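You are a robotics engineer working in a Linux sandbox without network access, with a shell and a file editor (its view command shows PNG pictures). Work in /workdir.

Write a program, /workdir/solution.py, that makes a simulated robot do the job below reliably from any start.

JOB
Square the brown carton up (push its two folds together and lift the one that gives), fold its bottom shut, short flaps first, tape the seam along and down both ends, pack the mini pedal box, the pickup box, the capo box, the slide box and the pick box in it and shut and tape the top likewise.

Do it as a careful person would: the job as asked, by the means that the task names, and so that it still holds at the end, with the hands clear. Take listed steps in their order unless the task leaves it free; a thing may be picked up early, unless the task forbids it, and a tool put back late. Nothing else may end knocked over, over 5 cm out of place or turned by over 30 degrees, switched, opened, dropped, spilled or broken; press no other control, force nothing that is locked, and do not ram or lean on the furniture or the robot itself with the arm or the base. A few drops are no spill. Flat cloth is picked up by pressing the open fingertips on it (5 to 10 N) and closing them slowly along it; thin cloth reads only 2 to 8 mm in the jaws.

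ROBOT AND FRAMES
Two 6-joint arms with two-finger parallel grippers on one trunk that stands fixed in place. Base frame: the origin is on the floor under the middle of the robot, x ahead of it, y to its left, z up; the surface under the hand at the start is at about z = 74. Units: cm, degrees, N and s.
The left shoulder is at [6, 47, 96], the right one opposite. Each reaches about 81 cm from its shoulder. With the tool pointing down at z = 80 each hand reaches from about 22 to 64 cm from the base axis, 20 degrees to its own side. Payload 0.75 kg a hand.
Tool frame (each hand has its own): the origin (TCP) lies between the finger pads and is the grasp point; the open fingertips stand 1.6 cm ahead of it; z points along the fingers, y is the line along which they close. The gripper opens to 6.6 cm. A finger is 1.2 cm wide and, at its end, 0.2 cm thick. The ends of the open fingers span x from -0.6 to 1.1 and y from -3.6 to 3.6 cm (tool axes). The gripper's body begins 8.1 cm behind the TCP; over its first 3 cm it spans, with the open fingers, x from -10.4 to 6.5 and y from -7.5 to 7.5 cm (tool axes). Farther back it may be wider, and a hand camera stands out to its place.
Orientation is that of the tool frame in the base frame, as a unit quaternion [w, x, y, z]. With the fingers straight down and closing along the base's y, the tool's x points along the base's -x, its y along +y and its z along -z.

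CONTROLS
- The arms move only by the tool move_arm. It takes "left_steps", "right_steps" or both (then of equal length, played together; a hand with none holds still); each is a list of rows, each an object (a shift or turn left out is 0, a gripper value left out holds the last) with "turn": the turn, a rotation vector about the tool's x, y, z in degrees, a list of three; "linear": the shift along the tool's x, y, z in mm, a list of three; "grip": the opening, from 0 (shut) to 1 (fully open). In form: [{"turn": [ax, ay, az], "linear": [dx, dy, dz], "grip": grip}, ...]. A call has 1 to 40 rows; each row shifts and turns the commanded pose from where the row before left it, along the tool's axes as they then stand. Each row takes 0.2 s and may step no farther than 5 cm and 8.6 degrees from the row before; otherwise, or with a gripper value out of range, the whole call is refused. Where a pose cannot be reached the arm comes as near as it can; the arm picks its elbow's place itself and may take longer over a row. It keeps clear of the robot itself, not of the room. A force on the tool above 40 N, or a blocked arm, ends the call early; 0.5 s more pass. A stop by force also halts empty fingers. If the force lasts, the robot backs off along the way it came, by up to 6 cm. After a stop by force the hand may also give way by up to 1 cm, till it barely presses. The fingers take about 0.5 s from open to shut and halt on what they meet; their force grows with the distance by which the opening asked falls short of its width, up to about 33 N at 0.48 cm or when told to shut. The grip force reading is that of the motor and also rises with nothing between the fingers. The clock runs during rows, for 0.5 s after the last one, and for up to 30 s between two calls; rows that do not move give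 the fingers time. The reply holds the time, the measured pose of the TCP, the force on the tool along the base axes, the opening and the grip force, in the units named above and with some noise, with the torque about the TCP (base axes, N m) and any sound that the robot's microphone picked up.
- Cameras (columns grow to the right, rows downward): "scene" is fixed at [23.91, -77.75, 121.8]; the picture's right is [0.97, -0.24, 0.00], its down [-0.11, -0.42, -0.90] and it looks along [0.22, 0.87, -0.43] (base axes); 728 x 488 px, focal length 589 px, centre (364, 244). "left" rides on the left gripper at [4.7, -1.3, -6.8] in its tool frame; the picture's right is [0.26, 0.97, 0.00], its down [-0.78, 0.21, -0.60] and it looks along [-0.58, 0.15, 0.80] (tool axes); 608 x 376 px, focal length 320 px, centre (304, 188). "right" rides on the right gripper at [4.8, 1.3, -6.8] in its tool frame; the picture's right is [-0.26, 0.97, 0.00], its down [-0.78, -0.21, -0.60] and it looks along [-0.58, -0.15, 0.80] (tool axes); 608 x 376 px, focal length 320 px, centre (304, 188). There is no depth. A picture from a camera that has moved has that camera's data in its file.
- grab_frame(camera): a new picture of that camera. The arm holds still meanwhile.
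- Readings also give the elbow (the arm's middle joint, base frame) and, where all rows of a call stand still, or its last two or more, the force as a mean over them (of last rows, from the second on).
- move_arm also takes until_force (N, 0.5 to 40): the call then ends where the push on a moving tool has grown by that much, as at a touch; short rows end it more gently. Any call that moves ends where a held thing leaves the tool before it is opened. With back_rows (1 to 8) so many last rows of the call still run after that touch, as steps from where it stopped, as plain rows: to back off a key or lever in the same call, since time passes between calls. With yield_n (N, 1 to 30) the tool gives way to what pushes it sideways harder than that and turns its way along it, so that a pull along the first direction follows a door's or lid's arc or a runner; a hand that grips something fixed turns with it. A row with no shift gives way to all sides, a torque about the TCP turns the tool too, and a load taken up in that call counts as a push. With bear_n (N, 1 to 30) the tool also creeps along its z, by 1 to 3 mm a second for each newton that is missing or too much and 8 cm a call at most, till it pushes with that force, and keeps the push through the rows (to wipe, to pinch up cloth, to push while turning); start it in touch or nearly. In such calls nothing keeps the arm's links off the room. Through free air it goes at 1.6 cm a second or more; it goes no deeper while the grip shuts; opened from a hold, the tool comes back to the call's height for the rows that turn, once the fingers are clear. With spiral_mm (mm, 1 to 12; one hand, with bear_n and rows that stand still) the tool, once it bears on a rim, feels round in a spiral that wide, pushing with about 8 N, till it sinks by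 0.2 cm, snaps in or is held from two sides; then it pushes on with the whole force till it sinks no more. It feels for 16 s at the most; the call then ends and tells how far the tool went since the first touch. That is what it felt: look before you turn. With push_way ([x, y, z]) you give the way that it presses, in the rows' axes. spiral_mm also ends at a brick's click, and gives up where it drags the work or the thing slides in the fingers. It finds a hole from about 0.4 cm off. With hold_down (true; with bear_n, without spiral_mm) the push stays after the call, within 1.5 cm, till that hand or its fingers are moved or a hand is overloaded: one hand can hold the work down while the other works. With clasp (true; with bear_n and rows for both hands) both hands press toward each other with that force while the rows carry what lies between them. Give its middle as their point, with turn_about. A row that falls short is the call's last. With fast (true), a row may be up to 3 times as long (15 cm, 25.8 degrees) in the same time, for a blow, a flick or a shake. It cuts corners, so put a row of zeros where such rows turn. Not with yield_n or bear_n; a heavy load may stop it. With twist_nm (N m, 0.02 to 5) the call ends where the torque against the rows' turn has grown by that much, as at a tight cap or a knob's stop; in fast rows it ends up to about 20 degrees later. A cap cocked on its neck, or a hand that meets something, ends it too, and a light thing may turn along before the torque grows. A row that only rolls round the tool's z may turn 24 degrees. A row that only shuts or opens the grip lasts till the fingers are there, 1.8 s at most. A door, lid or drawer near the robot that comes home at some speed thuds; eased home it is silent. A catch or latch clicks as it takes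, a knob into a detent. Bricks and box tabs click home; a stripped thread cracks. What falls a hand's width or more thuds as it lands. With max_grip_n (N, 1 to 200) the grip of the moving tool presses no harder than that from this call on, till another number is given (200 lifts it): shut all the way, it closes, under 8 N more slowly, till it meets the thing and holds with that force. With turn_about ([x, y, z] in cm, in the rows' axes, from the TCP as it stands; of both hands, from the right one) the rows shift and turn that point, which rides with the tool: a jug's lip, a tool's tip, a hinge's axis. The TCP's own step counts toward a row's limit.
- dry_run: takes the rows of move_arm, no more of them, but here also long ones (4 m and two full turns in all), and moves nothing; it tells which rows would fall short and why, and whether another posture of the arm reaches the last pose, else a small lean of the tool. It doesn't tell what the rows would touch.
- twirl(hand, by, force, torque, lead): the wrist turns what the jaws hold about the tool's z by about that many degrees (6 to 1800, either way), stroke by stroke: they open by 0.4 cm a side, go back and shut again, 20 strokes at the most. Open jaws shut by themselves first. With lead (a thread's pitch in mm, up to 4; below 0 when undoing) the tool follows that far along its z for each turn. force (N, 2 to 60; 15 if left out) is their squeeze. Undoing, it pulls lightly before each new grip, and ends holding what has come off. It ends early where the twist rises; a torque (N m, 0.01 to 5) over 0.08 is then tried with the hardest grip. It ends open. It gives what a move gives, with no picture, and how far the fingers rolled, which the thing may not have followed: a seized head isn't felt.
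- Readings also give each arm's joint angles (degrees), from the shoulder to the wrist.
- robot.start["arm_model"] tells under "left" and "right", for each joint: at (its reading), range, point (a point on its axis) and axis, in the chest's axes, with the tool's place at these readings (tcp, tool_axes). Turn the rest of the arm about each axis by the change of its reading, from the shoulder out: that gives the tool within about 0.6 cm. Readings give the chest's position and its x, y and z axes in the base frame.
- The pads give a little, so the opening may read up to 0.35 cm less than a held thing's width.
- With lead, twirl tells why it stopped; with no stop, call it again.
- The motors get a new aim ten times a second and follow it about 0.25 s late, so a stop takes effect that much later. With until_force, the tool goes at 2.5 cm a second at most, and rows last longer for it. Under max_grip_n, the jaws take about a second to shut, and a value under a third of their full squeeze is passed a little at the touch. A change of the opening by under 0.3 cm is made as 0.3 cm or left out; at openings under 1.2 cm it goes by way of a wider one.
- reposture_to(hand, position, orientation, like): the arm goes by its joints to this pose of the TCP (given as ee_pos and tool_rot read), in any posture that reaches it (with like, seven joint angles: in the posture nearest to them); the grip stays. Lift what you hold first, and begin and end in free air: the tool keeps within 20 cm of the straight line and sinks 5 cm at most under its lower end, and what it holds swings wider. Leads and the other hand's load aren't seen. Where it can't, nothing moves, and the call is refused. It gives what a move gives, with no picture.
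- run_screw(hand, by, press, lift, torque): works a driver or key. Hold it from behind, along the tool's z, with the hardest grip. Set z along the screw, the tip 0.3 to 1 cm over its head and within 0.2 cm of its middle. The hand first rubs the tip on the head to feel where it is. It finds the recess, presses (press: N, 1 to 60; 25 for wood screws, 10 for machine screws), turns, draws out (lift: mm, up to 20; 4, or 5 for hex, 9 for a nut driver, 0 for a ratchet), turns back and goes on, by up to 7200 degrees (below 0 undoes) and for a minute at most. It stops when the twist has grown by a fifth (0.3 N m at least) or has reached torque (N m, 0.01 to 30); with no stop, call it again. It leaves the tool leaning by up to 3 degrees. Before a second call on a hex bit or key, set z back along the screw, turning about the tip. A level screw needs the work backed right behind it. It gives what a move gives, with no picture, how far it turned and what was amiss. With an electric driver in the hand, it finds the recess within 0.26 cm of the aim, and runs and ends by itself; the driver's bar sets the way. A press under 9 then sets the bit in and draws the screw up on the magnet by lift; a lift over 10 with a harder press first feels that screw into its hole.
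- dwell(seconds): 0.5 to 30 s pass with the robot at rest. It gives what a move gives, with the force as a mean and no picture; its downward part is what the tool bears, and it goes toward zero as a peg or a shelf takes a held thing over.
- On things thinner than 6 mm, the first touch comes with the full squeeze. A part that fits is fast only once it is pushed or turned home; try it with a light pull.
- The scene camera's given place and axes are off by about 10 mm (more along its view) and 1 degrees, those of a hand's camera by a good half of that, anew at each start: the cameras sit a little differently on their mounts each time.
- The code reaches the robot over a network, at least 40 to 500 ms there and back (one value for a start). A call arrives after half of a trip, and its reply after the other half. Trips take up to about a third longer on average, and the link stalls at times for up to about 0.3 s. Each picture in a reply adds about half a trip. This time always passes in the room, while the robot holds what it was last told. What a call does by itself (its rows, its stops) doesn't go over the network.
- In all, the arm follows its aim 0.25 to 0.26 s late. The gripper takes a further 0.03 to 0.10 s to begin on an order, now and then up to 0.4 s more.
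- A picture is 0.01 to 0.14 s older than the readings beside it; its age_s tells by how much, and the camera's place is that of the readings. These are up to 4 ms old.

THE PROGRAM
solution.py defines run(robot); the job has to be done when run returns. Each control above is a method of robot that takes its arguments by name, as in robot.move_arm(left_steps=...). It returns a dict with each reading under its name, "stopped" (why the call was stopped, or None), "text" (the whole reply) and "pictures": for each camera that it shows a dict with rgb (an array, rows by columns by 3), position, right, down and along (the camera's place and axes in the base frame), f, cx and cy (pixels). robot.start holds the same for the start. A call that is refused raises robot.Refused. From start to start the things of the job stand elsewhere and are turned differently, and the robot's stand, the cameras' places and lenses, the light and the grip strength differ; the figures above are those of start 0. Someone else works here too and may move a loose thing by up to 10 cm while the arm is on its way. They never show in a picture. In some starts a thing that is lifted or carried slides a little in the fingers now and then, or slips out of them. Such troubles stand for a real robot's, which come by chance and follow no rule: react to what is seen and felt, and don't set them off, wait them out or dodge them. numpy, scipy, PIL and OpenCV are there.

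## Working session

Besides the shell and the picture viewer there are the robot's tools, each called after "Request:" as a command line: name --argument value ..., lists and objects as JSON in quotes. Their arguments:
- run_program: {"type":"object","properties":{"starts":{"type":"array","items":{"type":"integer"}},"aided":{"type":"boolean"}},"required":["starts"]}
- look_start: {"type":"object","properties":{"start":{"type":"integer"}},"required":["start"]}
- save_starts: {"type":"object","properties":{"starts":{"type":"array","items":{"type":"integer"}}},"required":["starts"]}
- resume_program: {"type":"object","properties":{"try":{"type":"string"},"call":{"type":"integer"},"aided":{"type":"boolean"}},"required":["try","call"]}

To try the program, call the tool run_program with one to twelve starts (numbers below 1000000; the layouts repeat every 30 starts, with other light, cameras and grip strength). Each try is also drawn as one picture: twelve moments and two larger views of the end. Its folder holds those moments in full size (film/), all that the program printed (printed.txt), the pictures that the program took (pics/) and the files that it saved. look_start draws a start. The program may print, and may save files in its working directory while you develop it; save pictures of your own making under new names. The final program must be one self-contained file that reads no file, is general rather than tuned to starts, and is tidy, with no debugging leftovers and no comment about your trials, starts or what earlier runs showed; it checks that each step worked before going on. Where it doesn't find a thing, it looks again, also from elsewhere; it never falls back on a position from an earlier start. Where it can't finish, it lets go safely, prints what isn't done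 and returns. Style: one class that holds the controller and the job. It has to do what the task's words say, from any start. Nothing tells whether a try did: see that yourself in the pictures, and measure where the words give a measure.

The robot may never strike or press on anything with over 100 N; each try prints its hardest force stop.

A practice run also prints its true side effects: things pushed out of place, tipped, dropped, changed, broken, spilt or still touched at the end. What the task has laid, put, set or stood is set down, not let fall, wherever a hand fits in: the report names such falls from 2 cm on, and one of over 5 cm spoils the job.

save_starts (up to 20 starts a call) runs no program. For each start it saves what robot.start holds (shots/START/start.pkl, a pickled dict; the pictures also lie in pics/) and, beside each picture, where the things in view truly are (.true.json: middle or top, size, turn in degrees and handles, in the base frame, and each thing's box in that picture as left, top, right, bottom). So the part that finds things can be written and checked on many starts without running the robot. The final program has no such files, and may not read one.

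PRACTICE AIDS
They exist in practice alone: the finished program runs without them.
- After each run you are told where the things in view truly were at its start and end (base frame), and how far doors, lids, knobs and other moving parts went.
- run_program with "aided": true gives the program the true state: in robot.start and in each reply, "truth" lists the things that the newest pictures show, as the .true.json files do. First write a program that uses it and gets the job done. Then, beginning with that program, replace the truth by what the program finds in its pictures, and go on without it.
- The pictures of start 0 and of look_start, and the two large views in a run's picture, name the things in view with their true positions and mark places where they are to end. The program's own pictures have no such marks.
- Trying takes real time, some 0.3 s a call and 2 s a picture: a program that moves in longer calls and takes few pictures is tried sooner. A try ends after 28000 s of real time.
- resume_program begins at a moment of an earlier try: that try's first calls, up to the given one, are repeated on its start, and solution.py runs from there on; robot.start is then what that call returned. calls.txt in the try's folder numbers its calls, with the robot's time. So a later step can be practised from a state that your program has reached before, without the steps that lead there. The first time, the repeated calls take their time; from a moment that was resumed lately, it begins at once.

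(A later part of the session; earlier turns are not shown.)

```bash
cd /workdir; ls; wc -l src/*.py dev/*.py; ls runs | tail -12
```

```text
__pycache__
dev
dv.sh
last.sh
lg.sh
mk.sh
pics
runs
shots
solution.py
src
start0
tl.sh
tmp
   290 src/a_geom.py
    90 src/b_things.py
   203 src/c_vision.py
   328 src/d_control.py
    51 src/e_look.py
   148 src/f_square.py
   213 src/g_carton.py
   125 src/h_tape.py
   123 src/i_pack.py
    41 src/y_steps.py
    77 dev/ba.py
   115 dev/base.py
     2 dev/cal0.py
   137 dev/dev2.py
    21 dev/e1.py
    19 dev/e10.py
    16 dev/e11.py
    21 dev/e12.py
    24 dev/e13.py
    15 dev/e14.py
     4 dev/e15.py
    20 dev/e16.py
    19 dev/e17.py
    15 dev/e18.py
    23 dev/e19.py
    11 dev/e2.py
    15 dev/e20.py
    18 dev/e21.py
    16 dev/e22.py
    18 dev/e23.py
     7 dev/e24.py
    10 dev/e25.py
     7 dev/e26.py
    11 dev/e27.py
    43 dev/e28.py
    30 dev/e29.py
    19 dev/e3.py
    12 dev/e4.py
    10 dev/e5.py
    11 dev/e6.py
    11 dev/e7.py
    17 dev/e8.py
    20 dev/e9.py
   108 dev/h.py
    99 dev/harness.py
    20 dev/kin.py
    27 dev/layouts.py
    62 dev/mock.py
   142 dev/old_control.py
   163 dev/old_geom.py
    15 dev/s1.py
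    16 dev/s2.py
    43 dev/truth.py
     5 dev/x1.py
    27 dev/x2.py
    51 dev/x3.py
    10 dev/x4.py
    13 dev/x5.py
  3227 total
061_start0
062_start0
063_start0
064_start0
065_start33
065_start38
065_start42
065_start44
065_start48
065_start50
065_start52
065_start56
```

```bash
cd /workdir; cat src/a_geom.py src/b_things.py
```

```text
"""Squares a flat carton, tapes its bottom, packs five boxes in it and tapes it shut.

Units are cm, degrees, N and s. A frame is a 4 x 4 matrix, given in the base frame unless
said otherwise. Most functions take stacks of frames, so that many candidate motions can
be judged at once. A solid is a list of blocks, each a frame with its three half sizes.
"""
import itertools
import re
from functools import partial
from types import SimpleNamespace

import cv2
import numpy as np
from scipy.optimize import minimize
from scipy.spatial.transform import Rotation

HANDS = ('left', 'right')
OTHER = {'left': 'right', 'right': 'left'}
TABLE = 74.0


class Trouble(Exception):
    """A step could not be planned, or did not work."""


# ---------------------------------------------------------------- geometry

def vec(*values):
    return np.array(values, float)


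def norm(v):
    return np.linalg.norm(v, axis=-1)


def unit(v):
    return v / norm(v)[..., None]


def sin(degrees):
    return np.sin(np.radians(degrees))


def cos(degrees):
    return np.cos(np.radians(degrees))


def atan(y, x):
    return np.degrees(np.arctan2(y, x))


def wrap(degrees, period=360):
    return (degrees + period / 2) % period - period / 2


def grid(*ranges):
    """All combinations of the values, as columns that broadcast against a row of waypoints."""
    return [values.reshape(-1, 1).astype(float) for values in np.meshgrid(*ranges, indexing='ij')]


def shift(x=0.0, y=0.0, z=0.0):
    offset = np.stack(np.broadcast_arrays(x, y, z), -1)
    frame = np.zeros(offset.shape[:-1] + (4, 4)) + np.eye(4)
    frame[..., :3, 3] = offset
    return frame


def turn(axis, degrees):
    i, j = {'x': (1, 2), 'y': (2, 0), 'z': (0, 1)}[axis]
    frame = np.zeros(np.shape(degrees) + (4, 4)) + np.eye(4)
    frame[..., i, i] = frame[..., j, j] = cos(degrees)
    frame[..., j, i] = sin(degrees)
    frame[..., i, j] = -frame[..., j, i]
    return frame


def stand(x, y, z, yaw):
    return shift(x, y, z) @ turn('z', yaw)


def lean(toward, degrees):
    """A tool that points down and leans its tips along the bearing `toward`.

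    Its jaws close across that bearing, and its camera is on the low side.
    """
    return turn('z', toward) @ turn('y', 180 - np.asarray(degrees))


def origin(frame):
    return frame[..., :3, 3]


def yaw_of(frame):
    return atan(frame[..., 1, 0], frame[..., 0, 0])


def invert(frame):
    back = np.zeros_like(frame)
    back[..., :3, :3] = np.swapaxes(frame[..., :3, :3], -1, -2)
    back[..., :3, 3:] = -back[..., :3, :3] @ frame[..., :3, 3:]
    back[..., 3, 3] = 1
    return back


def apply(frame, points):
    return points @ np.swapaxes(frame[..., :3, :3], -1, -2) + frame[..., None, :3, 3]


def step_frame(step):
    """The frame of a shift and a rotation vector, six numbers in all."""
    frame = shift(*step[:3])
    frame[:3, :3] = Rotation.from_rotvec(step[3:], degrees=True).as_matrix()
    return frame


def step_between(a, b):
    """The shift and the rotation vector from a to b, in the axes of a."""
    change = invert(a) @ b
    return np.r_[origin(change), Rotation.from_matrix(change[:3, :3]).as_rotvec(degrees=True)]


def part_way(path, share):
    """The frame at a share of the way along a path."""
    leg = min(int(share * (len(path) - 1)), len(path) - 2)
    return path[leg] @ step_frame(step_between(path[leg], path[leg + 1]) * (share * (len(path) - 1) - leg))


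def glide(start, goal, share):
    """A level frame at a share of the way from one to another."""
    x, y, z = (start[..., k, 3] + (goal[..., k, 3] - start[..., k, 3]) * share for k in range(3))
    return stand(x, y, z, yaw_of(start) + wrap(yaw_of(goal) - yaw_of(start)) * share)


def ramp(*values, count=5):
    """Evenly spaced values from each of the given ones to the next."""
    return np.interp(np.arange((len(values) - 1) * count + 1) / count, np.arange(len(values)), values)


def join(*paths):
    """Paths, or stacks of candidate paths, one after the other."""
    paths = [path if path.ndim > 2 else path[None] for path in paths]
    stack = np.broadcast_shapes(*[path.shape[:-3] for path in paths])
    return np.concatenate([np.broadcast_to(path, stack + path.shape[-3:]) for path in paths], -3)


def block(frame, *size):
    return frame, vec(*size) / 2


def moved(frame, solid):
    return [(frame @ part, half) for part, half in solid]


def distance(points, solid):
    """How far the points are from a solid; below zero inside it."""
    nearest = np.full(points.shape[:-1], 99.0)
    for frame, half in solid:
        out = np.abs(apply(invert(frame), points)) - half
        x, y, z = out[..., 0], out[..., 1], out[..., 2]
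        gap = np.sqrt(np.maximum(x, 0) ** 2 + np.maximum(y, 0) ** 2 + np.maximum(z, 0) ** 2)
        nearest = np.minimum(nearest, gap + np.minimum(np.maximum(np.maximum(x, y), z), 0))
    return nearest


def outline(solid, spacing=2.5):
    """Points along the edges of a solid."""
    points = []
    for frame, half in solid:
        shares = np.array(list(itertools.product(*[np.linspace(-1, 1, int(2 * h / spacing) + 2) for h in half])))
        points.append(apply(frame, shares[(np.abs(shares) == 1).sum(1) >= 2] * half))
    return np.vstack(points)


# ---------------------------------------------------------------- the arms

SHOULDER = {'left': vec(6, 47, 96), 'right': vec(6, -47, 96)}
JOINT_SIGN = {'left': vec(-1, 1, 1, -1, 1, -1), 'right': np.ones(6)}
UPPER_ARM, FOREARM, HAND = vec(5.95, 0, 30), 30.0, 19.97
# The wrist is kept bent one way, so that no move runs through its singular posture.
JOINT_LOW = vec(-174, -103, 3, -174, 10, -174.5)
JOINT_HIGH = vec(174, 69, 177, 174, 122, 174.5)
# In N m for each degree.
STIFFNESS = vec(2.65, 2.65, 3.5, 1.25, 1.4, 1.0)
OPEN = 6.6
# The tool's frame, seen from the middle of the fingertips.
TIPS = shift(-0.25, 0, -1.6)
TIP_CORNERS = np.array([(x, y, 0) for x in (-0.6, 0.6) for y in (-0.2, 0.2)])
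PLATFORM = [block(shift(-1.5, 0, 64.8), 40, 200, 40)]

# Balls (x, y, z, radius) that fill a finger, from its face outward, and the rest of the left hand.
FINGER_BALLS = np.array(
    [(x, y, z, r) for xs, y, z, r in [((-0.2, 0.7), 0.15, 1.35, 0.25), ((-0.4, 0.75), 0.38, 0.5, 0.4),
                                      ((-0.65, 0.85), 0.67, -0.6, 0.65), ((-0.95, 0.95), 1.0, -2, 0.95),
                                      ((-1.7, 0, 1.3), 1.35, -4.2, 1.3), ((-1, 1), 1.4, -6.4, 1.35)] for x in xs])
PALM_BALLS = np.array(
    [(x, y, -9.2, 1.25) for x in (-1.8, 1.4) for y in np.linspace(-6.4, 6.4, 8)]
    + [(x, y, z, r) for x, z, r in [(-1.2, -11.7, 2.2), (-5.3, -12.4, 1.2), (-8, -12.2, 1.6), (-10.2, -11.3, 1.6)]
       for y in (-1, 1)]
    + [(4.9, -1.9, -8.6, 1.4), (4.9, -0.7, -8.6, 1.4)] + [(0, 0, z, 3.8) for z in (-15.5, -18, -20)])


def arm_frames(hand, q):
    """The frames of the elbow and of the tool at these joint angles."""
    q = np.moveaxis(q, -1, 0)
    elbow = stand(*SHOULDER[hand], q[0]) @ turn('y', q[1]) @ shift(*UPPER_ARM) @ turn('y', q[2])
    return elbow, elbow @ stand(0, 0, FOREARM, q[3]) @ turn('y', q[4]) @ stand(0, 0, HAND, q[5])


def forward(hand, q):
    return arm_frames(hand, q)[1]


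def wrist_of(tool):
    return origin(tool) - tool[..., :3, 2] * HAND


def inverse(hand, tool):
    """The joint angles for a frame of the tool; those of a stretched arm where it is out of reach."""
    x, y, z = np.moveaxis(wrist_of(tool) - SHOULDER[hand], -1, 0)
    out, upper, crank = np.hypot(x, y), norm(UPPER_ARM), atan(UPPER_ARM[0], UPPER_ARM[2])
    bend = np.degrees(np.arccos(np.clip((out ** 2 + z ** 2 - upper ** 2 - FOREARM ** 2) / (2 * upper * FOREARM), -1, 1)))
    base, lift = atan(y, x), atan(out, z) - atan(FOREARM * sin(bend), upper + FOREARM * cos(bend)) - crank
    m = turn('y', -lift - bend - crank) @ turn('z', -base) @ tool
    return np.stack([base, lift, bend + crank, atan(m[..., 1, 2], m[..., 0, 2]),
                     atan(np.hypot(m[..., 0, 2], m[..., 1, 2]), m[..., 2, 2]), atan(m[..., 2, 1], -m[..., 2, 0])], -1)


def lag(q, drive):
    """How far the soft joints stay behind their aims: through friction against the way they are driven, and by sagging."""
    forearm = sin(q[1] + q[2])
    load = sin(q[1] + 11) + 0.67 * forearm
    return drive * vec(0.14, 0.53 + 0.43 * abs(load), 0.43, 0.15, 0.25, 0.15) - vec(0, 1.13 * load, 0.42 * forearm, 0, 0, 0)


def pressing(hand, tools, points, forces):
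    """The frames to aim at so that the soft arm, held at `tools`, pushes with `forces` at the frames `points`."""
    q = inverse(hand, tools)
    nudged = forward(hand, q[..., None, :] + np.eye(6)) @ (invert(tools) @ points)[..., None, :, :]
    torques = ((origin(nudged) - origin(points)[..., None, :]) * forces[..., None, :]).sum(-1) * np.degrees(0.01)
    return forward(hand, q + torques / STIFFNESS)


def slack(hand, paths):
    """How far paths stay from the limits of the arm, in cm; five degrees count as one."""
    q = inverse(hand, paths)
    limits = np.minimum(q - JOINT_LOW, JOINT_HIGH - q).min(-1) / 5
    reach = 60.4 - norm(wrist_of(paths) - SHOULDER[hand])
    jumps = np.abs(np.diff(q, axis=-2)).max((-1, -2), initial=0) > 150
    # The housing on the back of the hand can meet the forearm.
    toward_arm = -0.76 * sin(q[..., 4]) * cos(q[..., 5]) - 0.65 * cos(q[..., 4])
    housing = 13.4 * np.sqrt(1 - np.clip(toward_arm, 0, 1) ** 2) - 6
    return np.minimum(np.minimum(limits, reach), housing).min(-1) - 20 * jumps


def hand_balls(hand, opening):
    """The balls of a hand in the tool's frame. Those of the fingertips come first."""
    finger = FINGER_BALLS + vec(0, opening / 2, 0, 0)
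    fingers = np.stack([finger, finger * vec(1, -1, 1, 1)], 1).reshape(-1, 4)
    return np.vstack([fingers, PALM_BALLS * vec(1, 1 if hand == 'left' else -1, 1, 1)])


def arm_balls(hand, q, balls):
    """The centres and radii of the balls of a hand, and of more balls along its arm."""
    elbow, tool = arm_frames(hand, q)
    elbow, shares = origin(elbow)[..., None, :], np.linspace(0, 1, 7)[:-1, None]
    links = [elbow + (end - elbow) * shares for end in (wrist_of(tool)[..., None, :], SHOULDER[hand])]
    return np.concatenate([apply(tool, balls[:, :3])] + links, -2), np.r_[balls[:, 3], [3.8] * 6, [4.5] * 6]


def read_tool(hand, reading):
    w, x, y, z = reading[hand + '_tool_rot']
    frame = shift(*reading[hand + '_ee_pos'])
    frame[:3, :3] = Rotation.from_quat([x, y, z, w]).as_matrix()
    return frame


def read_joints(hand, reading):
    return vec(*reading[hand + '_joint angles'])[[0, 1, 3, 4, 5, 6]] * JOINT_SIGN[hand]


def read_camera(picture):
    u, _, vt = np.linalg.svd(np.column_stack([picture['right'], picture['down'], picture['along']]))
    frame = shift(*picture['position'])
    frame[:3, :3] = u @ vt
    return frame


# Where each arm waits, clear of the work.
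REST = {hand: inverse(hand, shift(34, 38 * side, 108) @ lean(0, 0)) for hand, side in zip(HANDS, (1, -1))}


# ---------------------------------------------------------------- the things

# Each box's size, its colour, and its spot in the carton: along, across and above the floor.
BOXES = {
    'pickup box': SimpleNamespace(size=vec(9.2, 4.6, 3.2), colour=(175, 22, 0.3), spot=(6, -2.2, 0)),
    'slide box': SimpleNamespace(size=vec(7, 3.2, 3.2), colour=(3, 10, 0.52), spot=(-6, -2.4, 0)),
    'mini pedal box': SimpleNamespace(size=vec(10.2, 5.2, 4.4), colour=(24, 10, 0.66), spot=(-0.35, -1.9, 0)),
    'capo box': SimpleNamespace(size=vec(8, 3.8, 2.4), colour=(277, 25, 0.24), spot=(0, -1.9, 4.4)),
    'pick box': SimpleNamespace(size=vec(5.8, 3.6, 2), colour=(50, 9, 0.58), spot=(0, -1.9, 6.8))}
TRAY_FLOOR = TABLE + 0.4
TRAY = [block(shift(0, 0, 0.2), 32, 19, 0.4)] + [
    part for side in (1, -1) for part in (block(shift(15.7 * side, 0, 0.6), 0.6, 19, 1.2),
                                          block(shift(0, 9.2 * side, 0.6), 32, 0.6, 1.2))]
# The leaflet, from the middle of its foot: the sheet that leans back, and the space under it.
LEAFLET = [block(turn('y', -53) @ shift(16.5, 0, -4), 34, 43, 8), block(shift(14, 0, 5), 12, 43, 10)]

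# The tape gun lies on its side: x runs from the handle to the roller, and the roll is on the side of y.
GUN_MIDDLE = TABLE + 2.9
GUN_HANDLE = [block(shift(-9, -1.6, 0), 12.8, 2.2, 3.2)]
GUN_HEAD = [block(stand(3.4, 0.9, 0, yaw), 10.6, 4.4, 5.8) for yaw in (0, 45, 90, 135)] + [
    block(shift(11.5, -3.8, 0), 7.2, 4.8, 5.8)]
ROLLER, ROLLER_RADIUS = shift(14, -5.05, 0), 1.2
# Lifted by its handle, the gun turns in the fingers till the handle meets the hand.
GUN_DROOP = 56

# The carton's frame lies in the middle of its tube, with x along the long walls and z toward the
# upper flaps. The walls count counterclockwise from the long one on the side of -y.
CARD, FLAP = 0.36, 8.1
HALF_LENGTH, HALF_WIDTH = 11.0, 8.0
HINGE_HEIGHT = (5.05, 4.7, 5.05, 4.7)
ON_FLAPS, ON_BOTTOM = TABLE + 5.05 + FLAP, TABLE + 5.05 + CARD / 2
# The x, y and yaw that are best for taping, and for packing.
TAPING, PACKING = (37, -14, -40), (36, -26, 12)
# The roller's way over the carton, in outline: along the seam, above it, and the gun's pitch.
SEAM = vec(18, 15, 5, -4, -13.5, -12.5, -16.5, -18.5), vec(1, -5.5, 1, 1, -1.5, -5.5, -5.5, 5), vec(102, 102, 92, 65, 33, 30, 62, 65)


def gun_grip(slant, skew=0):
    """The tool's frame on the gun's handle."""
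    return shift(-5, -1.6, 0.3) @ lean(skew, slant) @ turn('z', 180)


def seam_tools(carton_frame, gun_in_hand, along, above, pitch):
    """The tool's frames that bring the roller to places along the seam, reckoned from the shut flaps' face."""
    roller = carton_frame @ shift(along, 0, HINGE_HEIGHT[0] + CARD / 2 + above) @ turn('y', pitch) @ turn('x', 90)
    return roller @ invert(ROLLER) @ invert(gun_in_hand)


def new_carton(frame, shear=90.0, upper=(0, 0, 0, 0), lower=(0, 0, 0, 0)):
    """A carton whose walls meet at the angle `shear`, with its flaps folded in by the given angles."""
    return SimpleNamespace(frame=frame, shear=shear, upper=list(upper), lower=list(lower))


def changed(thing, **changes):
    return SimpleNamespace(**{**vars(thing), **changes})


def lying_carton(ground, shear):
    """The carton on its front wall, whose middle is the origin of `ground`."""
    return new_carton(ground @ turn('x', 90) @ shift(HALF_WIDTH * cos(shear), CARD + HALF_WIDTH * sin(shear)), shear)


def ground_of(carton):
    return carton.frame @ invert(lying_carton(np.eye(4), carton.shear).frame)


def wall_frame(carton, k):
    """The middle of a wall, with y pointing inward."""
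    across = shift(HALF_LENGTH) @ turn('z', carton.shear) if k % 2 else shift(
        -HALF_WIDTH * cos(carton.shear), -HALF_WIDTH * sin(carton.shear))
    return carton.frame @ turn('z', 180 * (k // 2)) @ across @ shift(0, -CARD / 2)


def flap_frame(carton, k, angle, lower=False):
    """The hinge of a flap, with z along the flap and y to its inner side."""
    return wall_frame(carton, k) @ turn('y', 180 * lower) @ shift(0, 0, HINGE_HEIGHT[k]) @ turn('x', -np.asarray(angle))


def carton_solid(carton, without=()):
    """The walls and the flaps, but for the upper flaps that are named."""
    solid = []
    for k in range(4):
        width = 2 * (HALF_WIDTH if k % 2 else HALF_LENGTH)
        solid.append(block(wall_frame(carton, k), width, CARD, 2 * HINGE_HEIGHT[k]))
        for lower, angle in ((False, carton.upper[k]), (True, carton.lower[k])):
            if lower or k not in without:
                solid.append(block(flap_frame(carton, k, angle, lower) @ shift(0, 0, FLAP / 2), width - 0.6, CARD, FLAP))
    return solid
```

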